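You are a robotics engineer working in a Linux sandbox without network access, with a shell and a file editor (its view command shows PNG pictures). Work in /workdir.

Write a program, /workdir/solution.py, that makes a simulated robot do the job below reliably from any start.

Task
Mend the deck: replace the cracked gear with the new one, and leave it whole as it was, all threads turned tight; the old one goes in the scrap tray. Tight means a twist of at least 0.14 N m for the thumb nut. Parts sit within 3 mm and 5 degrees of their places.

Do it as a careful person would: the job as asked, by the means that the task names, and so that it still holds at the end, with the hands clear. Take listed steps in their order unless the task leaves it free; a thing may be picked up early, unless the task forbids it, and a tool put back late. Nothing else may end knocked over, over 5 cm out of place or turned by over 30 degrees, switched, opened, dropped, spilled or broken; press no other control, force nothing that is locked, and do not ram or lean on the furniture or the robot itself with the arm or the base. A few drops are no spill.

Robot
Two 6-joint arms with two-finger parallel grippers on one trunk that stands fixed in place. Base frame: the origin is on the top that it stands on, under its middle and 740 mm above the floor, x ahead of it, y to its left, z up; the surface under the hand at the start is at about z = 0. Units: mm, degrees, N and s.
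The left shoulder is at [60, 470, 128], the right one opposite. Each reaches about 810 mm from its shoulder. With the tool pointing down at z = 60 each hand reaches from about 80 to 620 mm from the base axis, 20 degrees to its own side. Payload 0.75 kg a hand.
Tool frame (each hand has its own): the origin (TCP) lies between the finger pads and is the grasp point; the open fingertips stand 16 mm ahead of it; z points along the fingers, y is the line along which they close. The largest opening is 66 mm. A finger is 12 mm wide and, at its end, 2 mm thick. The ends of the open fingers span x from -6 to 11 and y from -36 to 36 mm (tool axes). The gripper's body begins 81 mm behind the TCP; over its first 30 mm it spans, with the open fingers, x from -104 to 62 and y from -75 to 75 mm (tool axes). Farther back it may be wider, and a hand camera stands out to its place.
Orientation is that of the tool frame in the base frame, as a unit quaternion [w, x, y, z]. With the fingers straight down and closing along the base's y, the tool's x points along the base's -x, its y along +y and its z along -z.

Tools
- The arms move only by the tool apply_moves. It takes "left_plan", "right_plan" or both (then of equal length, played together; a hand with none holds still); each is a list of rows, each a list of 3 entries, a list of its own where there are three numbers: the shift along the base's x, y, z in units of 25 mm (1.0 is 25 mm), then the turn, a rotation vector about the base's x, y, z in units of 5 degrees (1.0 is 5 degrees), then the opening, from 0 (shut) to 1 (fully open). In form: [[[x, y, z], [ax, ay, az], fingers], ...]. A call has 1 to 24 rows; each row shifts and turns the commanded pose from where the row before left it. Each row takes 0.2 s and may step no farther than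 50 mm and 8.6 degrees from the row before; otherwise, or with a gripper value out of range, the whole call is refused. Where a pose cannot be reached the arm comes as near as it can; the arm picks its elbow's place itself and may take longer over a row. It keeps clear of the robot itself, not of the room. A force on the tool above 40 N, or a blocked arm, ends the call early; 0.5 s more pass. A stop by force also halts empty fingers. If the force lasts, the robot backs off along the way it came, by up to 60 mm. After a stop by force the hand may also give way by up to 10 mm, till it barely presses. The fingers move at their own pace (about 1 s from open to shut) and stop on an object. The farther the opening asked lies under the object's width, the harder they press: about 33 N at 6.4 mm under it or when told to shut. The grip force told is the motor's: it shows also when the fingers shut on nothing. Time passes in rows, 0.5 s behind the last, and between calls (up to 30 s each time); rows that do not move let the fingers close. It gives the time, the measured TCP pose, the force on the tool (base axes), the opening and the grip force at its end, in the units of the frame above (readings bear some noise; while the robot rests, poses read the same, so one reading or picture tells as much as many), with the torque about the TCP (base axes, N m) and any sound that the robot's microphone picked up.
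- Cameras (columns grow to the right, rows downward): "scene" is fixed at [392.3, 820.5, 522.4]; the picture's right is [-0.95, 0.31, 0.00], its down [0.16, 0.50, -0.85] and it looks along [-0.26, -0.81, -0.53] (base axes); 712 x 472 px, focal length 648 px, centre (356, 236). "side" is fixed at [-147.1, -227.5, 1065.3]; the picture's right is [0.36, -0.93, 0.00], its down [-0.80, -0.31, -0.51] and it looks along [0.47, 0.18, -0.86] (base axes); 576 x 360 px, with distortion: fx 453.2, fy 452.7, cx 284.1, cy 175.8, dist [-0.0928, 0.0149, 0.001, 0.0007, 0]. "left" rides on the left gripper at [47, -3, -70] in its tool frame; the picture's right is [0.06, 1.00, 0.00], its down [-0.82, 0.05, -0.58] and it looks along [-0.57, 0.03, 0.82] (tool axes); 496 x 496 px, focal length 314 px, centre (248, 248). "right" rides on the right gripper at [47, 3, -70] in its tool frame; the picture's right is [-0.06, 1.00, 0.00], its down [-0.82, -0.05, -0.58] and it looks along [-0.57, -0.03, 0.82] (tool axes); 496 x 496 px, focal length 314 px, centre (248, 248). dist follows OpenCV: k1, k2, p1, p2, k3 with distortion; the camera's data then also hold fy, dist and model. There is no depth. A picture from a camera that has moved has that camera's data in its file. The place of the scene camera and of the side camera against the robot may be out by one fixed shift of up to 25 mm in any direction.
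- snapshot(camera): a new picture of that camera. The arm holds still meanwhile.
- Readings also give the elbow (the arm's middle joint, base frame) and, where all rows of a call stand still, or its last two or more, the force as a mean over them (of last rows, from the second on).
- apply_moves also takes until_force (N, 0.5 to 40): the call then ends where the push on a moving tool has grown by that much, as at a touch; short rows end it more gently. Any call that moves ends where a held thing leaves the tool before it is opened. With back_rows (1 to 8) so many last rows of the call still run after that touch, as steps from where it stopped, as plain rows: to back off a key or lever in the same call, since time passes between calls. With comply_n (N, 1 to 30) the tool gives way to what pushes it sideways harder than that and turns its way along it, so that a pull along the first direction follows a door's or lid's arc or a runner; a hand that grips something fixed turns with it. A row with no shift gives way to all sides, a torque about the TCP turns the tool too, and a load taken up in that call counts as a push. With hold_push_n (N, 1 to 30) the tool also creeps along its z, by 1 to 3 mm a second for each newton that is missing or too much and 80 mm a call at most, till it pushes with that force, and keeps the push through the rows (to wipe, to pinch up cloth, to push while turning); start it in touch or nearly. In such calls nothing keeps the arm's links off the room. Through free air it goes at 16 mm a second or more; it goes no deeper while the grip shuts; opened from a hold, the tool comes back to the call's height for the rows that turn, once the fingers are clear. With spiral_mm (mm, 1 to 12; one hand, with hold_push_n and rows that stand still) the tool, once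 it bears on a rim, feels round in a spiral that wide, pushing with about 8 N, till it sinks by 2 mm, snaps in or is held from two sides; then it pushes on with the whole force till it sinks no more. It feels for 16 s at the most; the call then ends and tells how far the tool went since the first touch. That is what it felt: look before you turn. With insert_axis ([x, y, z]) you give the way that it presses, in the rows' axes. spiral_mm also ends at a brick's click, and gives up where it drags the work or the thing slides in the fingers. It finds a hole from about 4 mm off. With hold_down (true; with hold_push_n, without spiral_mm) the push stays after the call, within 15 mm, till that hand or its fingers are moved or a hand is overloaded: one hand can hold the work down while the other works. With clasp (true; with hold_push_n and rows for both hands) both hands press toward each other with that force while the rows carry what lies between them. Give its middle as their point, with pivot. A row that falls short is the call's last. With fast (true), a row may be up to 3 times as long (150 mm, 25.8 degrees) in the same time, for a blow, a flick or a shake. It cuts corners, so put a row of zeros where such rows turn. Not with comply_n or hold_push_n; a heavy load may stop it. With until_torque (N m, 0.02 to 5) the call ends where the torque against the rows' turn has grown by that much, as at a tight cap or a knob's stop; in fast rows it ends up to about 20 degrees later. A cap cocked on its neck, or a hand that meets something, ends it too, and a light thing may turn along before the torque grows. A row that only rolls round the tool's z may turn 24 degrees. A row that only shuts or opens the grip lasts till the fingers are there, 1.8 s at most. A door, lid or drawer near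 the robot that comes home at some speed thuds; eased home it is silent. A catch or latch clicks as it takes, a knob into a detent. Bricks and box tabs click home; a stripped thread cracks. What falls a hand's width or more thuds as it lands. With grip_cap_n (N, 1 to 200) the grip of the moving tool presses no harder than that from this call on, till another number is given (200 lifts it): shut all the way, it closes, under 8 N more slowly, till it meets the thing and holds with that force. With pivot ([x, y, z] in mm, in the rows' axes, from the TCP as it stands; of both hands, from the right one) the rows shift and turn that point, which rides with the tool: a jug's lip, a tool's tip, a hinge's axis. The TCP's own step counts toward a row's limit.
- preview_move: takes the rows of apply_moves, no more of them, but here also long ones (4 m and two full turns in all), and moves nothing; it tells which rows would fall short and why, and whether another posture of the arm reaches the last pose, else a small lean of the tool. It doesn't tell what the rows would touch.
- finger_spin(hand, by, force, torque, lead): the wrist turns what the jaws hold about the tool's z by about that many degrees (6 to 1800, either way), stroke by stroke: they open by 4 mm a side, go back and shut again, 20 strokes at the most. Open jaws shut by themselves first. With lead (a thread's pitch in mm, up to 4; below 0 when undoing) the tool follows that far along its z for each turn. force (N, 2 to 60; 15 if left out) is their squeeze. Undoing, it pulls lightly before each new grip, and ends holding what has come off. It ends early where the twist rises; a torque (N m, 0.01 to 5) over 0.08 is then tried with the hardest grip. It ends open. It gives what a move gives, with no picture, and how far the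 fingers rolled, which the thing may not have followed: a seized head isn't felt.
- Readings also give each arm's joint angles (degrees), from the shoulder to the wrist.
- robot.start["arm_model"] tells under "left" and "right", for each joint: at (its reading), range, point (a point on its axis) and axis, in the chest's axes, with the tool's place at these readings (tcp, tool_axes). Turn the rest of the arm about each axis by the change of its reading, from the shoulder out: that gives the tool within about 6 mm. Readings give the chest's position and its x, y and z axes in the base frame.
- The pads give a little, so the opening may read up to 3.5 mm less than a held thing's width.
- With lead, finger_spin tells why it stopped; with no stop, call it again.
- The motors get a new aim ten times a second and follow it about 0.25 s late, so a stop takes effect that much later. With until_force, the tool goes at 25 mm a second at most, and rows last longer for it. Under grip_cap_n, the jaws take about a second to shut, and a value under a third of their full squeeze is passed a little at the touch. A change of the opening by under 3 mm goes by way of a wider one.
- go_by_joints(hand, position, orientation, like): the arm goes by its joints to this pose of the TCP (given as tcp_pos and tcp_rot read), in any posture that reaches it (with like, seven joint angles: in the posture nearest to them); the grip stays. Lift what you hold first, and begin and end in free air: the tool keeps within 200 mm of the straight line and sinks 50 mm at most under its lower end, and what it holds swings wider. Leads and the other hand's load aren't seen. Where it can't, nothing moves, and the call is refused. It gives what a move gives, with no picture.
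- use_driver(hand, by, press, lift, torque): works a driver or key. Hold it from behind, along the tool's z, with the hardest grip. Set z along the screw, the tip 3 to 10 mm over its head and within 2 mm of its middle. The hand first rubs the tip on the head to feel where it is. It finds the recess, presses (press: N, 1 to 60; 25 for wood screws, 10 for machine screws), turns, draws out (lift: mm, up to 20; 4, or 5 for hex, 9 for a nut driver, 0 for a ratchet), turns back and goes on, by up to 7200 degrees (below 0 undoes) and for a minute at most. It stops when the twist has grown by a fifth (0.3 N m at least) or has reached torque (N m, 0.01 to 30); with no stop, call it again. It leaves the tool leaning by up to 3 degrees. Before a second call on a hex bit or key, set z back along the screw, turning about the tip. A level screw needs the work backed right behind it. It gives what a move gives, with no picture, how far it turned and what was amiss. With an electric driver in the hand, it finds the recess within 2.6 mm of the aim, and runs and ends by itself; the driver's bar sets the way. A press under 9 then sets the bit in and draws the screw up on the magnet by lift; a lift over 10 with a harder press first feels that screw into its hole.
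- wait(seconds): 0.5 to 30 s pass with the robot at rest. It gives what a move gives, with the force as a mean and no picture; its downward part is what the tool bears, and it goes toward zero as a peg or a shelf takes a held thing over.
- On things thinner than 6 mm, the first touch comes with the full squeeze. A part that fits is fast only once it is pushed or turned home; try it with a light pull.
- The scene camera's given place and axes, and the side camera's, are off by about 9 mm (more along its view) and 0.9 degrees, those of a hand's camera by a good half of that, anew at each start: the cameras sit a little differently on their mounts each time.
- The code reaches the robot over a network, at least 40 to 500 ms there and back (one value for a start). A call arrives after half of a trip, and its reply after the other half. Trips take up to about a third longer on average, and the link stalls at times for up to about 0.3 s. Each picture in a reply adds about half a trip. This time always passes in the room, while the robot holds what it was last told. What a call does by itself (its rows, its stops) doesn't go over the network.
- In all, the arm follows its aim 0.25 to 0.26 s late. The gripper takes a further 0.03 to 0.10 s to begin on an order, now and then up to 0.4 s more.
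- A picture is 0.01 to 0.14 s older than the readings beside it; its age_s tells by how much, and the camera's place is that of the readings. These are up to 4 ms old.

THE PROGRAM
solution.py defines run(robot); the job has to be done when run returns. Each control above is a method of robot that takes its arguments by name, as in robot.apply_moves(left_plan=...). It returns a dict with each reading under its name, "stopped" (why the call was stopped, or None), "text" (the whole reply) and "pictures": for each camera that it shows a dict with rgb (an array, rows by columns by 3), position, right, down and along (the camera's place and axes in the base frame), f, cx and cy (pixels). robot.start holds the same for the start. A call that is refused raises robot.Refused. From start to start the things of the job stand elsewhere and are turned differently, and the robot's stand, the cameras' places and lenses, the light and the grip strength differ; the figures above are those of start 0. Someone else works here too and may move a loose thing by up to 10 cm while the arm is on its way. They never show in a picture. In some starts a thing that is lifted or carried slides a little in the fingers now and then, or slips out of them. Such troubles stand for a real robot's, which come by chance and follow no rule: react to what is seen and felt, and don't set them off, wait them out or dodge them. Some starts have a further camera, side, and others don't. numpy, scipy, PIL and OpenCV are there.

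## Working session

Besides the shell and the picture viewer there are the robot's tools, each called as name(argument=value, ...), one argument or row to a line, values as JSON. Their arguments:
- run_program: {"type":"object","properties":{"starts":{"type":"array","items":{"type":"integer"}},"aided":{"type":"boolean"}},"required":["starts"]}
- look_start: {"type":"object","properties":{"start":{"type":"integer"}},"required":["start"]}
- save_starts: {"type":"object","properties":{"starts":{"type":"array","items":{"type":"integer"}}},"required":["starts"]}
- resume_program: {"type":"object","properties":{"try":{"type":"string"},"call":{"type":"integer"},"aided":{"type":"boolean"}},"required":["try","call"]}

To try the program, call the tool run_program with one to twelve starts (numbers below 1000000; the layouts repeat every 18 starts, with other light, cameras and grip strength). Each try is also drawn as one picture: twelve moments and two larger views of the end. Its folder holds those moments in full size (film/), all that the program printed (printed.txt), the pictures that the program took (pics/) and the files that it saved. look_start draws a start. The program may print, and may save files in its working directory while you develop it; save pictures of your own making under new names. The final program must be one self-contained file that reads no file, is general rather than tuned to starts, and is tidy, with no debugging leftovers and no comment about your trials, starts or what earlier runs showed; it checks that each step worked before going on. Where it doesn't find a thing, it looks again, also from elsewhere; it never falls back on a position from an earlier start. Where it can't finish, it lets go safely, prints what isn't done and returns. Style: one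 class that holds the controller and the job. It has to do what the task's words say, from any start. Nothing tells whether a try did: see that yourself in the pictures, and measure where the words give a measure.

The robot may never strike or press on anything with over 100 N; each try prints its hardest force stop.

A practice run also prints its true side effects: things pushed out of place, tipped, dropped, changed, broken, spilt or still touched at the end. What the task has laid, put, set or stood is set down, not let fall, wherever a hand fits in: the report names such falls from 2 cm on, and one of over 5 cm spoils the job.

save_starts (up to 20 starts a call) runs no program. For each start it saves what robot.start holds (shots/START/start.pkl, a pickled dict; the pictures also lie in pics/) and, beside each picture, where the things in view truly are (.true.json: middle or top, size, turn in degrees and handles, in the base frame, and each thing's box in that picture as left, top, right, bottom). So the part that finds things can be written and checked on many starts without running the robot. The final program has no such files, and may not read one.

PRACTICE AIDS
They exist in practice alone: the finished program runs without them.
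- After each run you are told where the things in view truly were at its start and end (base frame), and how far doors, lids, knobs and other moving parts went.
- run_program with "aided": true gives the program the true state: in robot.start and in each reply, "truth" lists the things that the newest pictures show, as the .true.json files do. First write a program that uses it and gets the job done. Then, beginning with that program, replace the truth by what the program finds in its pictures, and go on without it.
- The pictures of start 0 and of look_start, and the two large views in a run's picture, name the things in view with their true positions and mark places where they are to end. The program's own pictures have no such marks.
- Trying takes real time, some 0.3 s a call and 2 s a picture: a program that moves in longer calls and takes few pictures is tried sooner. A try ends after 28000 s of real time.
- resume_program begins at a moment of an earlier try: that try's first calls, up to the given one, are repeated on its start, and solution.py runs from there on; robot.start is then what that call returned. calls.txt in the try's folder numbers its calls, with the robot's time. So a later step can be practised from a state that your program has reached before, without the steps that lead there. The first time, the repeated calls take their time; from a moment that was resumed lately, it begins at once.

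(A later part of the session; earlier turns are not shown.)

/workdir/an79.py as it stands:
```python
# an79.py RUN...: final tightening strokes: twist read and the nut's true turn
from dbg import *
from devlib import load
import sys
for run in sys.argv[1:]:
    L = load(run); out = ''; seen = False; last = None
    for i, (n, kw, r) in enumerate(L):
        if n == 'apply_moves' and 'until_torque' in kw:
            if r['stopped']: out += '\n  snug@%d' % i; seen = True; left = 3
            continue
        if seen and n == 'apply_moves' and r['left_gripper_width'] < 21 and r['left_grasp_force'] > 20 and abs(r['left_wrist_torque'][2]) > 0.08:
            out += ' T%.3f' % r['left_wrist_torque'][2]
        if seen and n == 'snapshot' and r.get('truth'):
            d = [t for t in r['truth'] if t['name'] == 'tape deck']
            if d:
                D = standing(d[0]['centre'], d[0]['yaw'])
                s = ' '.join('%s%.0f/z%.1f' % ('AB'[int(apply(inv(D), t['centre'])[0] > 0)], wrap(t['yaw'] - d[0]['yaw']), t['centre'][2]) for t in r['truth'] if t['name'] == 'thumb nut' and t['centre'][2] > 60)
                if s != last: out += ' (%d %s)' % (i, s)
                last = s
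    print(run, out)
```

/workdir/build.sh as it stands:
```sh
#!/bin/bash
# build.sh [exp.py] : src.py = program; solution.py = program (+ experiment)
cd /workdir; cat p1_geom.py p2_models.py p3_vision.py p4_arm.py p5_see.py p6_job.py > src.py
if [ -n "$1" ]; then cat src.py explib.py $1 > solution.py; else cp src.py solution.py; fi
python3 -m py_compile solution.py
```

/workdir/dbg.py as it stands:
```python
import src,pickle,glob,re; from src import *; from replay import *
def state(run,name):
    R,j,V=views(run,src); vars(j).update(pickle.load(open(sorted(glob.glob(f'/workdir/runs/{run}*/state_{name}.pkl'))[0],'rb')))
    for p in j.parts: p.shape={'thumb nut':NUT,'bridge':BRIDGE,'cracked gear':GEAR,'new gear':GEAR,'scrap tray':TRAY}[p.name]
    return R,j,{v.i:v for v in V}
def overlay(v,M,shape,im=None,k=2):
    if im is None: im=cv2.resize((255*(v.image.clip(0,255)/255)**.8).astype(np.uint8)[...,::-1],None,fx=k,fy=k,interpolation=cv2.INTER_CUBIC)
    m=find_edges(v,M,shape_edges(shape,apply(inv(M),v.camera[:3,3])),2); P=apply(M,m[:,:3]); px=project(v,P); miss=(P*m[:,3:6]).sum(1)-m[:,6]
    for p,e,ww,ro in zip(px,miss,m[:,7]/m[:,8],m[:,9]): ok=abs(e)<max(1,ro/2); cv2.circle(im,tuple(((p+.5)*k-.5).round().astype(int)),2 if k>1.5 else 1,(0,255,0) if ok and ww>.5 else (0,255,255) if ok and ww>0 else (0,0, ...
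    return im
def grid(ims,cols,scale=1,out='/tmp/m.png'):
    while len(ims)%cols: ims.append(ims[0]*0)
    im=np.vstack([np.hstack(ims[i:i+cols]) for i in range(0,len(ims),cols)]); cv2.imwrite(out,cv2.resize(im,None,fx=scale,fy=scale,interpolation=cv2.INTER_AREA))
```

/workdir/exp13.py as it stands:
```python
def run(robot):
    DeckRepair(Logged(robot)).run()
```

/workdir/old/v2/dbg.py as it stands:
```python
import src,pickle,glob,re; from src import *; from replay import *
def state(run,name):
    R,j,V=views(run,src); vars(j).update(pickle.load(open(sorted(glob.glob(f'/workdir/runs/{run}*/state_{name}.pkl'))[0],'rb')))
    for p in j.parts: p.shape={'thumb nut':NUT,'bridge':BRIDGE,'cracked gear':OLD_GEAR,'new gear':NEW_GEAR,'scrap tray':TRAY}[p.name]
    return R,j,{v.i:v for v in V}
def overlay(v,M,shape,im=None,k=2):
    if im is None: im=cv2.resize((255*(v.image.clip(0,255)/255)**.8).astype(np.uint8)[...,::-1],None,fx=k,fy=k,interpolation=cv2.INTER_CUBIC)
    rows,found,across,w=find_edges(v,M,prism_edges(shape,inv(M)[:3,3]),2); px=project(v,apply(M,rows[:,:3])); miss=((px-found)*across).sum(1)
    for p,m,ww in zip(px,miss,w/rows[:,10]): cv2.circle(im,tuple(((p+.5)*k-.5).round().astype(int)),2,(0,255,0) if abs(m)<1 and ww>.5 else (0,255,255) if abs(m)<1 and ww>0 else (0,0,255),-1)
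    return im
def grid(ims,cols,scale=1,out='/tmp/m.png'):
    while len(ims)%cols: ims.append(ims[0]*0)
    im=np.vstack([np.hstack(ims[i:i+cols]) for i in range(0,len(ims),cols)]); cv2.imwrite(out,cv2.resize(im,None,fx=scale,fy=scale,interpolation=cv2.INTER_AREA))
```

run_program(
  starts=[138,139,140,141,142,143],
)

```text
start 138: the program ran to its end; ended at 676 s after 375 calls; force stops 0; side effects: none; picture: runs/051_start138/film.png
truly, at the start (base frame, mm): tape deck middle [304.0, 123.0, 34.0], turned -90.0 degrees; reel hub middle [320.0, 145.0, 41.0], turned -90.0 degrees; reel hub middle [320.0, 102.0, 41.0], turned -90.0 degrees; gear middle [477.0, 151.0, 8.0], turned 171.0 degrees; gear bridge middle [290.0, 123.0, 55.0], turned -90.0 degrees; thumb nut middle [289.0, 175.0, 65.0], turned -90.0 degrees; thumb nut middle [290.0, 71.0, 65.0], turned -90.0 degrees; cracked gear middle [290.0, 123.0, 41.0], turned -90.0 degrees; scrap tray top [436.0, -102.0, 4.0], turned -96.0 degrees; scrap tray middle [436.0, -102.0, 10.0], turned -96.0 degrees; top frame middle [346.0, -265.0, 13.0], turned -92.0 degrees; leaflet middle [623.0, 78.0, 133.0], turned -89.0 degrees; switch board middle [346.0, -385.0, 6.0], turned -87.0 degrees; leaflet middle [615.0, -405.0, 133.0], turned -90.0 degrees
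truly, at the end (base frame, mm): tape deck middle [299.0, 128.0, 34.0], turned -90.0 degrees; reel hub middle [315.0, 149.0, 41.0], turned -90.0 degrees; reel hub middle [315.0, 106.0, 41.0], turned -90.0 degrees; gear middle [285.0, 128.0, 41.0], turned -10.0 degrees; gear bridge middle [285.0, 127.0, 54.0], turned -90.0 degrees; thumb nut middle [285.0, 180.0, 65.0], turned 63.0 degrees; thumb nut middle [285.0, 76.0, 65.0], turned 64.0 degrees; cracked gear middle [429.0, -92.0, 12.0], turned -147.0 degrees; scrap tray top [436.0, -102.0, 4.0], turned -96.0 degrees; scrap tray middle [436.0, -102.0, 10.0], turned -96.0 degrees; keypad case middle [346.0, -510.0, 13.0], turned -90.0 degrees; switch board middle [346.0, -385.0, 6.0], turned -87.0 degrees; leaflet middle [623.0, 78.0, 133.0], turned -89.0 degrees; top frame middle [346.0, -265.0, 13.0], turned -92.0 degrees; leaflet middle [615.0, -405.0, 133.0], turned -90.0 degrees
The deck is mended.

start 139: the program ran to its end; ended at 794 s after 446 calls; force stops 0; side effects: none; picture: runs/051_start139/film.png
truly, at the start (base frame, mm): tape deck middle [146.0, 268.0, 34.0], turned -92.0 degrees; reel hub middle [162.0, 289.0, 41.0], turned -92.0 degrees; reel hub middle [161.0, 246.0, 41.0], turned -92.0 degrees; gear middle [292.0, 300.0, 8.0], turned 101.0 degrees; gear bridge middle [132.0, 268.0, 55.0], turned -92.0 degrees; thumb nut middle [133.0, 320.0, 65.0], turned -92.0 degrees; thumb nut middle [130.0, 216.0, 65.0], turned -92.0 degrees; cracked gear middle [132.0, 268.0, 41.0], turned -92.0 degrees; scrap tray top [130.0, 45.0, 4.0], turned -79.0 degrees; leaflet middle [465.0, -255.0, 133.0], turned -90.0 degrees; keypad case middle [196.0, -360.0, 13.0], turned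 -90.0 degrees; leaflet middle [463.0, 253.0, 133.0], turned -91.0 degrees; switch board middle [196.0, -235.0, 6.0], turned -87.0 degrees; top frame middle [196.0, -115.0, 13.0], turned -92.0 degrees
truly, at the end (base frame, mm): tape deck middle [140.0, 282.0, 34.0], turned -94.0 degrees; reel hub middle [158.0, 302.0, 41.0], turned -94.0 degrees; reel hub middle [154.0, 260.0, 41.0], turned -94.0 degrees; gear middle [126.0, 283.0, 41.0], turned -171.0 degrees; gear bridge middle [126.0, 283.0, 54.0], turned -95.0 degrees; thumb nut middle [130.0, 335.0, 65.0], turned -154.0 degrees; thumb nut middle [122.0, 231.0, 65.0], turned 62.0 degrees; cracked gear middle [128.0, 46.0, 12.0], turned -156.0 degrees; scrap tray top [130.0, 45.0, 4.0], turned -79.0 degrees; leaflet middle [465.0, -255.0, 133.0], turned -90.0 degrees; scrap tray middle [130.0, 45.0, 10.0], turned -79.0 degrees; keypad case middle [196.0, -360.0, 13.0], turned -90.0 degrees; leaflet middle [463.0, 253.0, 133.0], turned -91.0 degrees; switch board middle [196.0, -235.0, 6.0], turned -87.0 degrees; top frame middle [196.0, -115.0, 13.0], turned -92.0 degrees
Trouble: the cracked gear slipped out of the fingers.
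Trouble: the new gear was lost from sight.
The deck is mended.

start 140: the program ran to its end; ended at 673 s after 366 calls; force stops 0; side effects: none; picture: runs/051_start140/film.png
truly, at the start (base frame, mm): tape deck middle [245.0, 78.0, 34.0], turned -80.0 degrees; reel hub middle [257.0, 102.0, 41.0], turned -80.0 degrees; reel hub middle [264.0, 60.0, 41.0], turned -80.0 degrees; gear middle [431.0, 103.0, 8.0], turned 154.0 degrees; gear bridge middle [231.0, 76.0, 55.0], turned -80.0 degrees; thumb nut middle [222.0, 127.0, 65.0], turned -80.0 degrees; thumb nut middle [240.0, 25.0, 65.0], turned -80.0 degrees; cracked gear middle [231.0, 76.0, 41.0], turned -80.0 degrees; scrap tray top [401.0, -87.0, 4.0], turned 170.0 degrees; scrap tray middle [401.0, -87.0, 10.0], turned 170.0 degrees; leaflet middle [613.0, 32.0, 133.0], turned -84.0 degrees; top frame middle [346.0, -365.0, 13.0], turned -92.0 degrees; switch board middle [346.0, -485.0, 6.0], turned -87.0 degrees
truly, at the end (base frame, mm): tape deck middle [237.0, 87.0, 34.0], turned -84.0 degrees; reel hub middle [250.0, 110.0, 41.0], turned -84.0 degrees; reel hub middle [255.0, 68.0, 41.0], turned -84.0 degrees; gear middle [223.0, 86.0, 41.0], turned -127.0 degrees; gear bridge middle [223.0, 86.0, 54.0], turned -84.0 degrees; thumb nut middle [217.0, 138.0, 65.0], turned 67.0 degrees; thumb nut middle [228.0, 34.0, 65.0], turned 64.0 degrees; cracked gear middle [399.0, -83.0, 12.0], turned -150.0 degrees; scrap tray top [401.0, -87.0, 4.0], turned 170.0 degrees; scrap tray middle [401.0, -87.0, 10.0], turned 170.0 degrees; switch board middle [346.0, -485.0, 6.0], turned -87.0 degrees; top frame middle [346.0, -365.0, 13.0], turned -92.0 degrees; keypad case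 middle [346.0, -610.0, 13.0], turned -90.0 degrees; leaflet middle [613.0, 32.0, 133.0], turned -84.0 degrees; leaflet middle [615.0, -505.0, 133.0], turned -90.0 degrees
The deck is mended.

start 141: the program ran to its end; ended at 710 s after 367 calls; force stops 0; side effects: none; picture: runs/051_start141/film.png
truly, at the start (base frame, mm): tape deck middle [163.0, 256.0, 34.0], turned -73.0 degrees; reel hub middle [172.0, 281.0, 41.0], turned -73.0 degrees; reel hub middle [185.0, 241.0, 41.0], turned -73.0 degrees; gear middle [348.0, 295.0, 8.0], turned 177.0 degrees; gear bridge middle [150.0, 252.0, 55.0], turned -73.0 degrees; thumb nut middle [134.0, 302.0, 65.0], turned -73.0 degrees; thumb nut middle [165.0, 202.0, 65.0], turned -73.0 degrees; cracked gear middle [150.0, 252.0, 41.0], turned -73.0 degrees; scrap tray top [344.0, 198.0, 4.0], turned -101.0 degrees; leaflet middle [529.0, 349.0, 133.0], turned -90.0 degrees; keypad case middle [246.0, -310.0, 13.0], turned -90.0 degrees; leaflet middle [515.0, -205.0, 133.0], turned -90.0 degrees; switch board middle [246.0, -185.0, 6.0], turned -87.0 degrees; scrap tray middle [344.0, 198.0, 10.0], turned -101.0 degrees
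truly, at the end (base frame, mm): tape deck middle [157.0, 269.0, 34.0], turned -77.0 degrees; reel hub middle [167.0, 293.0, 41.0], turned -77.0 degrees; reel hub middle [177.0, 252.0, 41.0], turned -77.0 degrees; gear middle [143.0, 266.0, 41.0], turned -98.0 degrees; gear bridge middle [143.0, 265.0, 54.0], turned -77.0 degrees; thumb nut middle [131.0, 316.0, 65.0], turned 74.0 degrees; thumb nut middle [155.0, 215.0, 65.0], turned 73.0 degrees; cracked gear middle [344.0, 199.0, 12.0], turned -148.0 degrees; scrap tray top [344.0, 198.0, 4.0], turned -101.0 degrees; scrap tray middle [344.0, 198.0, 10.0], turned -101.0 degrees; keypad case middle [246.0, -310.0, 13.0], turned -90.0 degrees; leaflet middle [515.0, -205.0, 133.0], turned -90.0 degrees; top frame middle [246.0, -65.0, 13.0], turned -92.0 degrees; switch board middle [246.0, -185.0, 6.0], turned -87.0 degrees; leaflet middle [529.0, 349.0, 133.0], turned -90.0 degrees
The deck is mended.

start 142: the program ran to its end; ended at 722 s after 386 calls; force stops 0; side effects: none; picture: runs/051_start142/film.png
truly, at the start (base frame, mm): tape deck middle [215.0, 57.0, 34.0], turned -97.0 degrees; reel hub middle [234.0, 76.0, 41.0], turned -97.0 degrees; reel hub middle [228.0, 34.0, 41.0], turned -97.0 degrees; gear middle [475.0, 52.0, 8.0], turned -112.0 degrees; gear bridge middle [201.0, 59.0, 55.0], turned -97.0 degrees; thumb nut middle [208.0, 111.0, 65.0], turned -97.0 degrees; thumb nut middle [195.0, 7.0, 65.0], turned -97.0 degrees; cracked gear middle [201.0, 59.0, 41.0], turned -97.0 degrees; scrap tray top [402.0, -34.0, 4.0], turned -95.0 degrees; scrap tray middle [402.0, -34.0, 10.0], turned -95.0 degrees; top frame middle [346.0, -265.0, 13.0], turned -92.0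 degrees; leaflet middle [619.0, 125.0, 133.0], turned -89.0 degrees; switch board middle [346.0, -385.0, 6.0], turned -87.0 degrees; leaflet middle [615.0, -405.0, 133.0], turned -90.0 degrees
truly, at the end (base frame, mm): tape deck middle [210.0, 65.0, 34.0], turned -100.0 degrees; reel hub middle [230.0, 83.0, 41.0], turned -100.0 degrees; reel hub middle [222.0, 41.0, 41.0], turned -100.0 degrees; gear middle [197.0, 67.0, 41.0], turned 61.0 degrees; gear bridge middle [197.0, 67.0, 54.0], turned -100.0 degrees; thumb nut middle [205.0, 118.0, 65.0], turned 54.0 degrees; thumb nut middle [187.0, 16.0, 65.0], turned 51.0 degrees; cracked gear middle [399.0, -29.0, 12.0], turned -146.0 degrees; scrap tray top [402.0, -34.0, 4.0], turned -95.0 degrees; scrap tray middle [402.0, -34.0, 10.0], turned -95.0 degrees; keypad case middle [346.0, -510.0, 13.0], turned -90.0 degrees; switch board middle [346.0, -385.0, 6.0], turned -87.0 degrees; top frame middle [346.0, -265.0, 13.0], turned -92.0 degrees; leaflet middle [615.0, -405.0, 133.0], turned -90.0 degrees; leaflet middle [619.0, 125.0, 133.0], turned -89.0 degrees
The deck is mended.

start 143: the program ran to its end; ended at 759 s after 378 calls; force stops 0; side effects: none; picture: runs/051_start143/film.png
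truly, at the start (base frame, mm): tape deck middle [287.0, 230.0, 34.0], turned -113.0 degrees; reel hub middle [310.0, 243.0, 41.0], turned -113.0 degrees; reel hub middle [294.0, 204.0, 41.0], turned -113.0 degrees; gear middle [203.0, 435.0, 8.0], turned -23.0 degrees; gear bridge middle [274.0, 236.0, 55.0], turned -113.0 degrees; thumb nut middle [295.0, 283.0, 65.0], turned -113.0 degrees; thumb nut middle [254.0, 188.0, 65.0], turned -113.0 degrees; cracked gear middle [274.0, 236.0, 41.0], turned -113.0 degrees; scrap tray top [279.0, 23.0, 4.0], turned -83.0 degrees; leaflet middle [498.0, 324.0, 133.0], turned -88.0 degrees; keypad case middle [246.0, -360.0, 13.0], turned -90.0 degrees; leaflet middle [515.0, -255.0, 133.0], turned -90.0 degrees; switch board middle [246.0, -235.0, 6.0], turned -87.0 degrees; top frame middle [246.0, -115.0, 13.0], turned -92.0 degrees
truly, at the end (base frame, mm): tape deck middle [281.0, 238.0, 34.0], turned -114.0 degrees; reel hub middle [304.0, 250.0, 41.0], turned -114.0 degrees; reel hub middle [287.0, 212.0, 41.0], turned -114.0 degrees; gear middle [268.0, 243.0, 41.0], turned -31.0 degrees; gear bridge middle [268.0, 244.0, 54.0], turned -114.0 degrees; thumb nut middle [289.0, 291.0, 65.0], turned 36.0 degrees; thumb nut middle [247.0, 196.0, 65.0], turned 40.0 degrees; cracked gear middle [277.0, 22.0, 12.0], turned -155.0 degrees; scrap tray top [279.0, 23.0, 4.0], turned -84.0 degrees; scrap tray middle [279.0, 23.0, 10.0], turned -84.0 degrees; leaflet middle [515.0, -255.0, 133.0], turned -90.0 degrees; keypad case middle [246.0, -360.0, 13.0], turned -90.0 degrees; leaflet middle [498.0, 324.0, 133.0], turned -88.0 degrees; switch board middle [246.0, -235.0, 6.0], turned -87.0 degrees; top frame middle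 [246.0, -115.0, 13.0], turned -92.0 degrees
Trouble: the bridge was lost from sight.
The deck is mended.
```

```bash
cd /workdir; for r in 045_start49 045_start31 043_start49; do echo $r; grep "on_seat thumb" runs/$r/trace.txt | tail -1 | cut -c1-200; python3 an79.py $r; done; echo; grep -n "" runs/051_start139/calls.txt | tail -3
```

```text
045_start49
 362 t654 on_seat thumb nut -> True [('thumb nut', [130.0, 334.0, 65.0], 45.0, 0), ('thumb nut', [122.0, 230.0, 65.0], 60.0, 0)]
045_start49 
  snug@283 (285 A167/z65.0) T0.170 T0.210 (291 A140/z65.0) (309 A140/z65.0 B-176/z84.0) (311 A140/z65.0 B-175/z85.0) (320 A139/z65.0 B-176/z70.0) (333 A139/z65.0 B-159/z68.0) (345 A139/z65.0 B-17/z66.0)
  snug@352 (354 A139/z65.0 B173/z65.0) T0.190 T0.150 T0.200 (362 A139/z65.0 B154/z65.0)
045_start31
 392 t664 on_seat thumb nut -> True [('thumb nut', [131.0, 336.0, 65.0], 32.0, 0), ('thumb nut', [117.0, 233.0, 65.0], 55.0, 0)]
045_start31 
  snug@314 (316 A141/z65.0) T0.170 T0.140 T0.210 (324 A129/z65.0) (339 A129/z65.0 B-176/z83.0) (352 A130/z65.0 B-175/z70.0) (364 A129/z65.0 B-158/z68.0) (375 A130/z65.0 B-15/z66.0)
  snug@382 (384 A129/z65.0 B161/z65.0) T0.210 T0.180 (392 A130/z65.0 B153/z65.0)
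043_start49
 418 t730 on_seat thumb nut -> True [('thumb nut', [130.0, 328.0, 65.0], -138.0, 0), ('thumb nut', [126.0, 224.0, 65.0], 61.0, 0)]
043_start49 
  snug@343 (345 A-16/z65.0) T0.210 T0.160 T0.170 (353 A-45/z65.0) (368 A-45/z65.0 B-174/z83.0) (370 A-45/z65.0 B-174/z84.0) (382 A-45/z65.0 B-175/z70.0) (394 A-46/z65.0 B-159/z68.0) (403 A-45/z65.0 B-16/z66.0)
  snug@408 (410 A-45/z65.0 B179/z65.0) T0.160 T0.190 T0.260 (418 A-45/z65.0 B154/z65.0)

444:444 791.0 s apply_moves
445:445 792.5 s apply_moves
446:446 793.7 s apply_moves
```

run_program(
  starts=[144,145,146,147,148,149],
)

```text
start 144: the program ran to its end; ended at 790 s after 396 calls; force stops 0; side effects: none; picture: runs/052_start144/film.png
truly, at the start (base frame, mm): tape deck middle [109.0, 300.0, 34.0], turned -86.0 degrees; reel hub middle [124.0, 322.0, 41.0], turned -86.0 degrees; reel hub middle [126.0, 280.0, 41.0], turned -86.0 degrees; gear middle [361.0, 340.0, 8.0], turned 158.0 degrees; gear bridge middle [95.0, 299.0, 55.0], turned -86.0 degrees; thumb nut middle [91.0, 351.0, 65.0], turned -86.0 degrees; thumb nut middle [99.0, 247.0, 65.0], turned -86.0 degrees; cracked gear middle [95.0, 299.0, 41.0], turned -86.0 degrees; scrap tray top [144.0, 92.0, 4.0], turned 124.0 degrees; keypad case middle [246.0, -360.0, 13.0], turned -90.0 degrees; leaflet middle [515.0, -255.0, 133.0], turned -90.0 degrees; switch board middle [246.0, -235.0, 6.0], turned -87.0 degrees; leaflet middle [509.0, 228.0, 133.0], turned -90.0 degrees; top frame middle [246.0, -115.0, 13.0], turned -92.0 degrees
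truly, at the end (base frame, mm): tape deck middle [115.0, 271.0, 34.0], turned -89.0 degrees; reel hub middle [130.0, 293.0, 41.0], turned -89.0 degrees; reel hub middle [131.0, 250.0, 41.0], turned -89.0 degrees; gear middle [101.0, 271.0, 41.0], turned -19.0 degrees; gear bridge middle [101.0, 271.0, 54.0], turned -89.0 degrees; thumb nut middle [100.0, 323.0, 65.0], turned 62.0 degrees; thumb nut middle [102.0, 219.0, 65.0], turned 68.0 degrees; cracked gear middle [143.0, 93.0, 12.0], turned -167.0 degrees; scrap tray top [144.0, 92.0, 4.0], turned 124.0 degrees; scrap tray middle [144.0, 92.0, 10.0], turned 124.0 degrees; keypad case middle [246.0, -360.0, 13.0], turned -90.0 degrees; leaflet middle [515.0, -255.0, 133.0], turned -90.0 degrees; switch board middle [246.0, -235.0, 6.0], turned -87.0 degrees; leaflet middle [509.0, 228.0, 133.0], turned -90.0 degrees; top frame middle [246.0, -115.0, 13.0], turned -92.0 degrees
The deck is mended.

start 145: the program ran to its end; ended at 684 s after 365 calls; force stops 0; side effects: none; picture: runs/052_start145/film.png
truly, at the start (base frame, mm): tape deck middle [214.0, 112.0, 34.0], turned -95.0 degrees; reel hub middle [232.0, 132.0, 41.0], turned -95.0 degrees; reel hub middle [228.0, 90.0, 41.0], turned -95.0 degrees; gear middle [357.0, 209.0, 8.0], turned 46.0 degrees; gear bridge middle [200.0, 114.0, 55.0], turned -95.0 degrees; thumb nut middle [204.0, 165.0, 65.0], turned -95.0 degrees; thumb nut middle [195.0, 62.0, 65.0], turned -95.0 degrees; cracked gear middle [200.0, 114.0, 41.0], turned -95.0 degrees; scrap tray top [300.0, -100.0, 4.0], turned 159.0 degrees; scrap tray middle [300.0, -100.0, 10.0], turned 159.0 degrees; leaflet middle [571.0, 50.0, 133.0], turned -88.0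 degrees; top frame middle [296.0, -315.0, 13.0], turned -92.0 degrees
truly, at the end (base frame, mm): tape deck middle [206.0, 122.0, 34.0], turned -98.0 degrees; reel hub middle [225.0, 140.0, 41.0], turned -98.0 degrees; reel hub middle [219.0, 99.0, 41.0], turned -98.0 degrees; gear middle [192.0, 124.0, 41.0], turned 84.0 degrees; gear bridge middle [192.0, 123.0, 54.0], turned -98.0 degrees; thumb nut middle [200.0, 175.0, 65.0], turned 54.0 degrees; thumb nut middle [185.0, 72.0, 65.0], turned 50.0 degrees; cracked gear middle [302.0, -98.0, 12.0], turned -157.0 degrees; scrap tray top [300.0, -101.0, 4.0], turned 159.0 degrees; scrap tray middle [300.0, -101.0, 10.0], turned 159.0 degrees; switch board middle [296.0, -435.0, 6.0], turned -87.0 degrees; keypad case middle [296.0, -560.0, 13.0], turned -90.0 degrees; top frame middle [296.0, -315.0, 13.0], turned -92.0 degrees; leaflet middle [565.0, -455.0, 133.0], turned -90.0 degrees; leaflet middle [571.0, 50.0, 133.0], turned -88.0 degrees
The deck is mended.

start 146: the program ran to its end; ended at 746 s after 394 calls; force stops 0; side effects: none; picture: runs/052_start146/film.png
truly, at the start (base frame, mm): tape deck middle [73.0, 222.0, 34.0], turned -38.0 degrees; reel hub middle [66.0, 248.0, 41.0], turned -38.0 degrees; reel hub middle [100.0, 222.0, 41.0], turned -38.0 degrees; gear middle [223.0, 315.0, 8.0], turned -5.0 degrees; gear bridge middle [65.0, 211.0, 55.0], turned -38.0 degrees; thumb nut middle [23.0, 243.0, 65.0], turned -38.0 degrees; thumb nut middle [106.0, 180.0, 65.0], turned -38.0 degrees; cracked gear middle [65.0, 211.0, 41.0], turned -38.0 degrees; scrap tray top [251.0, 150.0, 4.0], turned 164.0 degrees; leaflet middle [465.0, -255.0, 133.0], turned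 -90.0 degrees; leaflet middle [440.0, 278.0, 133.0], turned -89.0 degrees; keypad case middle [196.0, -360.0, 13.0], turned -90.0 degrees; switch board middle [196.0, -235.0, 6.0], turned -87.0 degrees; scrap tray middle [251.0, 150.0, 10.0], turned 164.0 degrees; top frame middle [196.0, -115.0, 13.0], turned -92.0 degrees
truly, at the end (base frame, mm): tape deck middle [76.0, 236.0, 34.0], turned -40.0 degrees; reel hub middle [70.0, 262.0, 41.0], turned -40.0 degrees; reel hub middle [102.0, 235.0, 41.0], turned -40.0 degrees; gear middle [67.0, 226.0, 41.0], turned 87.0 degrees; gear bridge middle [67.0, 225.0, 54.0], turned -40.0 degrees; thumb nut middle [27.0, 259.0, 65.0], turned 116.0 degrees; thumb nut middle [107.0, 192.0, 65.0], turned 113.0 degrees; cracked gear middle [250.0, 150.0, 12.0], turned -149.0 degrees; scrap tray top [251.0, 150.0, 4.0], turned 164.0 degrees; scrap tray middle [251.0, 150.0, 10.0], turned 164.0 degrees; leaflet middle [465.0, -255.0, 133.0], turned -90.0 degrees; keypad case middle [196.0, -360.0, 13.0], turned -90.0 degrees; leaflet middle [440.0, 278.0, 133.0], turned -89.0 degrees; switch board middle [196.0, -235.0, 6.0], turned -87.0 degrees; top frame middle [196.0, -115.0, 13.0], turned -92.0 degrees
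Trouble: a thumb nut isn't tight enough.
The deck is mended.

start 147: the program ran to its end; ended at 741 s after 400 calls; force stops 0; side effects: none; picture: runs/052_start147/film.png
truly, at the start (base frame, mm): tape deck middle [198.0, 75.0, 34.0], turned -108.0 degrees; reel hub middle [220.0, 90.0, 41.0], turned -108.0 degrees; reel hub middle [206.0, 50.0, 41.0], turned -108.0 degrees; gear middle [403.0, 110.0, 8.0], turned 114.0 degrees; gear bridge middle [185.0, 80.0, 55.0], turned -108.0 degrees; thumb nut middle [201.0, 129.0, 65.0], turned -108.0 degrees; thumb nut middle [168.0, 30.0, 65.0], turned -108.0 degrees; cracked gear middle [185.0, 80.0, 41.0], turned -108.0 degrees; scrap tray top [392.0, -32.0, 4.0], turned 3.0 degrees; scrap tray middle [392.0, -32.0, 10.0], turned 3.0 degrees; top frame middle [346.0, -265.0, 13.0], turned -92.0 degrees; leaflet middle [601.0, 62.0, 133.0], turned -98.0 degrees; switch board middle [346.0, -385.0, 6.0], turned -87.0 degrees
truly, at the end (base frame, mm): tape deck middle [193.0, 87.0, 34.0], turned -110.0 degrees; reel hub middle [216.0, 102.0, 41.0], turned -110.0 degrees; reel hub middle [201.0, 61.0, 41.0], turned -110.0 degrees; gear middle [180.0, 92.0, 41.0], turned 161.0 degrees; gear bridge middle [180.0, 92.0, 54.0], turned -110.0 degrees; thumb nut middle [198.0, 141.0, 65.0], turned 38.0 degrees; thumb nut middle [162.0, 43.0, 65.0], turned 22.0 degrees; cracked gear middle [394.0, -34.0, 12.0], turned -162.0 degrees; scrap tray top [392.0, -32.0, 4.0], turned 3.0 degrees; keypad case middle [346.0, -510.0, 13.0], turned -90.0 degrees; scrap tray middle [392.0, -32.0, 10.0], turned 3.0 degrees; switch board middle [346.0, -385.0, 6.0], turned -87.0 degrees; top frame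 middle [346.0, -265.0, 13.0], turned -92.0 degrees; leaflet middle [615.0, -405.0, 133.0], turned -90.0 degrees; leaflet middle [601.0, 62.0, 133.0], turned -98.0 degrees
The deck is mended.

start 148: the program ran to its end; ended at 830 s after 387 calls; force stops 0; side effects: none; picture: runs/052_start148/film.png
truly, at the start (base frame, mm): tape deck middle [262.0, 115.0, 34.0], turned -84.0 degrees; reel hub middle [276.0, 138.0, 41.0], turned -84.0 degrees; reel hub middle [281.0, 96.0, 41.0], turned -84.0 degrees; gear middle [380.0, -28.0, 8.0], turned -33.0 degrees; gear bridge middle [249.0, 113.0, 55.0], turned -84.0 degrees; thumb nut middle [243.0, 165.0, 65.0], turned -84.0 degrees; thumb nut middle [254.0, 62.0, 65.0], turned -84.0 degrees; cracked gear middle [249.0, 113.0, 41.0], turned -84.0 degrees; scrap tray top [251.0, -90.0, 4.0], turned -57.0 degrees; scrap tray middle [251.0, -90.0, 10.0], turned -57.0 degrees; leaflet middle [544.0, 139.0, 133.0], turned -91.0 degrees; top frame middle [296.0, -315.0, 13.0], turned -92.0 degrees; switch board middle [296.0, -435.0, 6.0], turned -87.0 degrees
truly, at the end (base frame, mm): tape deck middle [255.0, 125.0, 34.0], turned -86.0 degrees; reel hub middle [269.0, 147.0, 41.0], turned -86.0 degrees; reel hub middle [272.0, 105.0, 41.0], turned -86.0 degrees; gear middle [241.0, 124.0, 41.0], turned 51.0 degrees; gear bridge middle [241.0, 123.0, 54.0], turned -86.0 degrees; thumb nut middle [237.0, 176.0, 65.0], turned 63.0 degrees; thumb nut middle [245.0, 72.0, 65.0], turned 60.0 degrees; cracked gear middle [251.0, -91.0, 12.0], turned -162.0 degrees; scrap tray top [251.0, -90.0, 4.0], turned -57.0 degrees; scrap tray middle [251.0, -90.0, 10.0], turned -57.0 degrees; switch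 board middle [296.0, -435.0, 6.0], turned -87.0 degrees; keypad case middle [296.0, -560.0, 13.0], turned -90.0 degrees; top frame middle [296.0, -315.0, 13.0], turned -92.0 degrees; leaflet middle [544.0, 139.0, 133.0], turned -91.0 degrees; leaflet middle [565.0, -455.0, 133.0], turned -90.0 degrees
The deck is mended.

start 149: the program ran to its end; ended at 804 s after 378 calls; force stops 0; side effects: none; picture: runs/052_start149/film.png
truly, at the start (base frame, mm): tape deck middle [185.0, 102.0, 34.0], turned -35.0 degrees; reel hub middle [177.0, 128.0, 41.0], turned -35.0 degrees; reel hub middle [212.0, 103.0, 41.0], turned -35.0 degrees; gear middle [369.0, 155.0, 8.0], turned -29.0 degrees; gear bridge middle [177.0, 91.0, 55.0], turned -35.0 degrees; thumb nut middle [135.0, 121.0, 65.0], turned -35.0 degrees; thumb nut middle [220.0, 61.0, 65.0], turned -35.0 degrees; cracked gear middle [177.0, 91.0, 41.0], turned -35.0 degrees; scrap tray top [396.0, -6.0, 4.0], turned -131.0 degrees; scrap tray middle [396.0, -6.0, 10.0], turned -131.0 degrees; top frame middle [346.0, -265.0, 13.0], turned -92.0 degrees; leaflet middle [600.0, 128.0, 133.0], turned -91.0 degrees; switch board middle [346.0, -385.0, 6.0], turned -87.0 degrees; ball top middle [294.0, 760.0, 23.0], turned 90.0 degrees
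truly, at the end (base frame, mm): tape deck middle [183.0, 122.0, 34.0], turned -36.0 degrees; reel hub middle [176.0, 147.0, 41.0], turned -36.0 degrees; reel hub middle [210.0, 122.0, 41.0], turned -36.0 degrees; gear middle [175.0, 110.0, 41.0], turned 68.0 degrees; gear bridge middle [175.0, 110.0, 54.0], turned -36.0 degrees; thumb nut middle [133.0, 141.0, 65.0], turned 116.0 degrees; thumb nut middle [217.0, 80.0, 65.0], turned 113.0 degrees; cracked gear middle [398.0, -7.0, 12.0], turned -144.0 degrees; scrap tray top [396.0, -6.0, 4.0], turned -131.0 degrees; scrap tray middle [396.0, -6.0, 10.0], turned -131.0 degrees; keypad case middle [346.0, -510.0, 13.0], turned -90.0 degrees; switch board middle [346.0, -385.0, 6.0], turned -87.0 degrees; top frame middle [346.0, -265.0, 13.0], turned -92.0 degrees; leaflet middle [600.0, 128.0, 133.0], turned -91.0 degrees; leaflet middle [615.0, -405.0, 133.0], turned -90.0 degrees
The deck is mended.
```

```bash
cd /workdir; ./build.sh exp13.py
```

```text
(no output)
```

View /workdir/runs/052_start146/film.png

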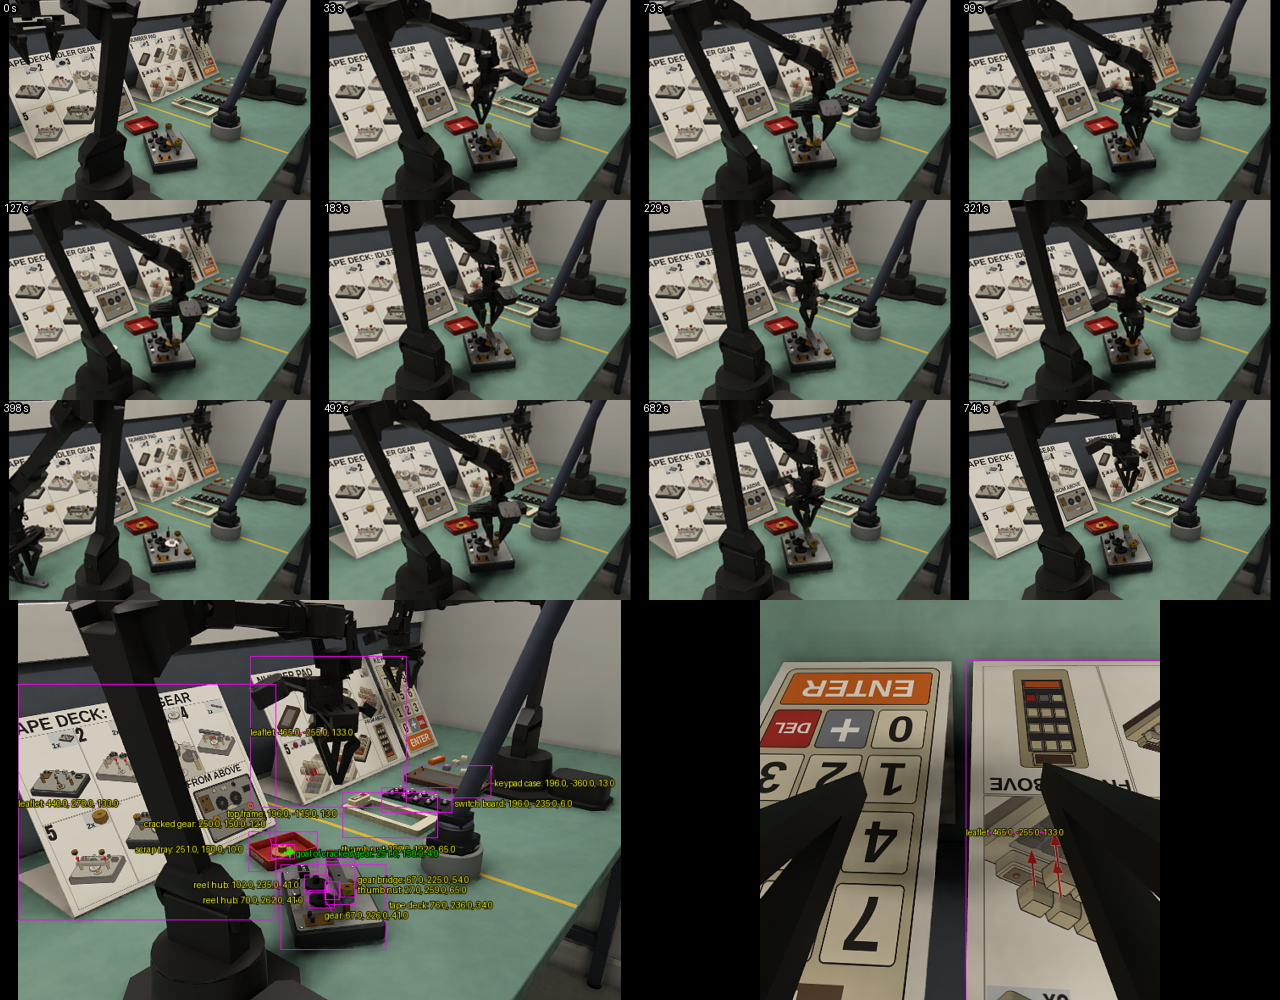

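run_program(
  starts=[146],
  aided=true,
)

```text
start 146: the program ran to its end; ended at 757 s after 388 calls; force stops 0; side effects: none; picture: runs/053_start146/film.png
truly, at the start (base frame, mm): tape deck middle [73.0, 222.0, 34.0], turned -38.0 degrees; reel hub middle [66.0, 248.0, 41.0], turned -38.0 degrees; reel hub middle [100.0, 222.0, 41.0], turned -38.0 degrees; gear middle [223.0, 315.0, 8.0], turned -5.0 degrees; gear bridge middle [65.0, 211.0, 55.0], turned -38.0 degrees; thumb nut middle [23.0, 243.0, 65.0], turned -38.0 degrees; thumb nut middle [106.0, 180.0, 65.0], turned -38.0 degrees; cracked gear middle [65.0, 211.0, 41.0], turned -38.0 degrees; scrap tray top [251.0, 150.0, 4.0], turned 164.0 degrees; leaflet middle [465.0, -255.0, 133.0], turned -90.0 degrees; leaflet middle [440.0, 278.0, 133.0], turned -89.0 degrees; keypad case middle [196.0, -360.0, 13.0], turned -90.0 degrees; switch board middle [196.0, -235.0, 6.0], turned -87.0 degrees; scrap tray middle [251.0, 150.0, 10.0], turned 164.0 degrees; top frame middle [196.0, -115.0, 13.0], turned -92.0 degrees
truly, at the end (base frame, mm): tape deck middle [74.0, 229.0, 34.0], turned -39.0 degrees; reel hub middle [68.0, 255.0, 41.0], turned -38.0 degrees; reel hub middle [101.0, 228.0, 41.0], turned -39.0 degrees; gear middle [66.0, 218.0, 41.0], turned 102.0 degrees; gear bridge middle [66.0, 218.0, 54.0], turned -39.0 degrees; thumb nut middle [25.0, 251.0, 65.0], turned 115.0 degrees; thumb nut middle [106.0, 186.0, 65.0], turned 118.0 degrees; cracked gear middle [248.0, 147.0, 12.0], turned -148.0 degrees; scrap tray top [251.0, 150.0, 4.0], turned 164.0 degrees; scrap tray middle [251.0, 150.0, 10.0], turned 164.0 degrees; leaflet middle [465.0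, -255.0, 133.0], turned -90.0 degrees; keypad case middle [196.0, -360.0, 13.0], turned -90.0 degrees; leaflet middle [440.0, 278.0, 133.0], turned -89.0 degrees; switch board middle [196.0, -235.0, 6.0], turned -87.0 degrees; top frame middle [196.0, -115.0, 13.0], turned -92.0 degrees
Trouble: the new gear was lost from sight.
The deck is mended.
```

```bash
cd /workdir && python3 an79.py 053_start146; grep -E " stroke " runs/053_start146/trace.txt | awk '$5<0' | cut -c1-120; cp old/v11/solution.py solution.py; md5sum solution.py; awk '{t=$2+0; printf "%s:%s:%.1f ", $1, substr($4,1,4), t-p; p=t} END{print ""}' runs/052_start146/calls.txt | tr ' ' '\n' | awk -F: '$1>=245' | tr '\n' ' '
```

```text
053_start146 
  snug@309 (311 A177/z65.0) T0.220 T0.260 (319 A154/z65.0) (334 A154/z65.0 B-175/z83.0) (336 A154/z65.0 B-174/z80.0) (346 A153/z65.0 B-175/z70.0) (358 A154/z65.0 B-159/z68.0) (367 A154/z65.0 B-13/z66.0)
  snug@375 (377 A154/z65.0 B-175/z65.0) T0.200 T0.180 (383 A154/z65.0 B157/z65.0)
51dc9f1292c30399411582b57596e2d7  solution.py
245:appl:1.8 246:appl:1.7 247:appl:1.7 248:appl:1.7 249:appl:2.7 250:appl:1.1 251:appl:1.1 252:appl:1.5 253:snap:0.2 254:appl:1.7 255:snap:0.1 256:appl:1.7 257:snap:0.2 258:appl:1.8 259:appl:4.1 260:appl:3.2 261:appl:3.7 262:appl:3.1 263:appl:3.7 264:appl:3.2 265:snap:0.2 266:appl:1.9 267:appl:1.7 268:appl:3.7 269:appl:3.1 270:appl:4.2 271:appl:3.1 272:appl:3.7 273:appl:3.1 274:appl:3.9 275:appl:3.1 276:snap:0.2 277:appl:1.8 278:appl:1.7 279:appl:3.7 280:appl:3.3 281:appl:3.9 282:appl:3.3 283:appl:2.3 284:appl:2.1 285:snap:0.2 286:appl:1.9 287:appl:1.7 288:appl:2.1 289:appl:1.5 290:appl:2.2 291:appl:1.5 292:appl:1.9 293:snap:0.2 294:appl:2.0 295:snap:0.2 296:appl:1.4 297:appl:1.4 298:snap:0.2 299:appl:1.4 300:snap:0.2 301:appl:1.8 302:appl:1.3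 303:appl:1.3 304:appl:1.1 305:appl:1.5 306:appl:2.7 307:snap:0.2 308:appl:1.4 309:snap:0.2 310:appl:2.0 311:appl:1.7 312:appl:1.8 313:appl:1.7 314:appl:1.7 315:appl:2.7 316:appl:1.2 317:appl:1.1 318:appl:1.5 319:snap:0.2 320:appl:1.9 321:snap:0.2 322:appl:1.9 323:snap:0.2 324:appl:2.1 325:appl:4.9 326:appl:3.1 327:appl:3.7 328:appl:3.1 329:appl:4.3 330:appl:3.3 331:snap:0.2 332:appl:2.0 333:appl:1.7 334:appl:3.8 335:appl:3.1 336:appl:3.7 337:appl:3.1 338:appl:3.7 339:appl:3.1 340:snap:0.2 341:appl:2.1 342:appl:1.6 343:appl:2.1 344:appl:1.6 345:appl:2.1 346:appl:1.5 347:appl:2.1 348:appl:1.5 349:snap:0.2 350:appl:2.7 351:appl:1.5 352:appl:2.1 353:appl:1.5 354:appl:2.2 355:appl:1.7 356:appl:2.2 357:appl:1.5 358:snap:0.3 359:appl:2.4 360:appl:1.8 361:appl:1.1 362:appl:1.6 363:appl:4.5 364:snap:0.2 365:appl:4.7 366:snap:0.2 367:appl:1.7 368:snap:0.2 369:appl:1.9 370:snap:0.2 371:appl:2.1 372:appl:3.8 373:appl:3.1 374:appl:4.1 375:appl:3.1 376:appl:1.8 377:appl:1.3 378:snap:0.2 379:appl:2.5 380:appl:1.5 381:appl:2.1 382:appl:1.5 383:appl:2.4 384:appl:1.5 385:snap:0.3 386:appl:2.5 387:appl:1.9 388:appl:2.1 389:appl:1.5 390:appl:1.7 391:snap:0.2 392:appl:1.5 393:appl:1.6 394:appl:1.3 
```

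```bash
cd /workdir; sed -n 1,32p solution.py; awk 'length>140{print FNR": "$0}' solution.py; grep -nE "#" solution.py | grep -viE "^[0-9]+: *# -{10}" | grep -iE "start|trial|run |tried|found that|seen in|debug|todo"; grep -n "print(" solution.py
```

```text
"""Mend the tape deck: swap its cracked idler gear for the new one.

One arm does the job, guided by its own camera. The camera's place on the hand is measured
from the fingers' outline and the joints' offsets from pictures of the deck. Parts are located
by fitting edge models to the pictures. Units are mm and degrees; poses are 4 x 4 matrices.
"""
from itertools import islice, product
from types import SimpleNamespace

import cv2
import numpy as np
from scipy.spatial.transform import Rotation

inv, norm = np.linalg.inv, np.linalg.norm
STILL, UP = np.zeros(6), np.eye(6)[2]


# ---------------------------------------------------------------- geometry

def changed(thing, **fields):
    """A copy with other values in some fields."""
    return SimpleNamespace(**{**vars(thing), **fields})


def pose(R=None, p=(0, 0, 0)):
    T = np.eye(4)
    T[:3, 3] = p
    if R is not None:
        T[:3, :3] = R
    return T


238: BRIDGE = [prism(slab(-62, 62, -9, 9, 6, (20, 1)), 0, 9, ANY, None, ANY), hole(0, 2.3, 0, 9), hole(-STUD_X, 2.8, 0, 9), hole(STUD_X, 2.8, 0, 9)]
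262:         (np.linspace(-104, 62, 7), np.linspace(-75, 75, 7), [-81]), ([35, 62], [-20, 0, 20], [-70]), ([-35, 35], [-35, 35], [-140, -200])))])
304:     rows[:, :3], rows[:, 3:3 + along.shape[-1]], rows[:, 6:9], rows[:, 9], rows[:, 10:] = points, along, tone, length, (weight, teeth, owner)
467:             depth[near] = np.maximum(depth[near], np.min([-outside(solid, 0, np.c_[x, y]), z - min(solid.z0, solid.z1 - 8), solid.z1 - z], axis=0))
569:                    holds=[(pose(rot([roll, 0, 0]), (x, 0, 4.5)), *rest) for x in (0, -11, 11, -22, 22, -33, 33) for roll, *rest in BRIDGE_SECTIONS])
1709:                print(f"Trouble: {trouble}.")
1719:                print(f"Trouble: {trouble}.")
1737:        print(f"Not done: {', '.join(undone)}." if undone else "The deck is mended.")
```

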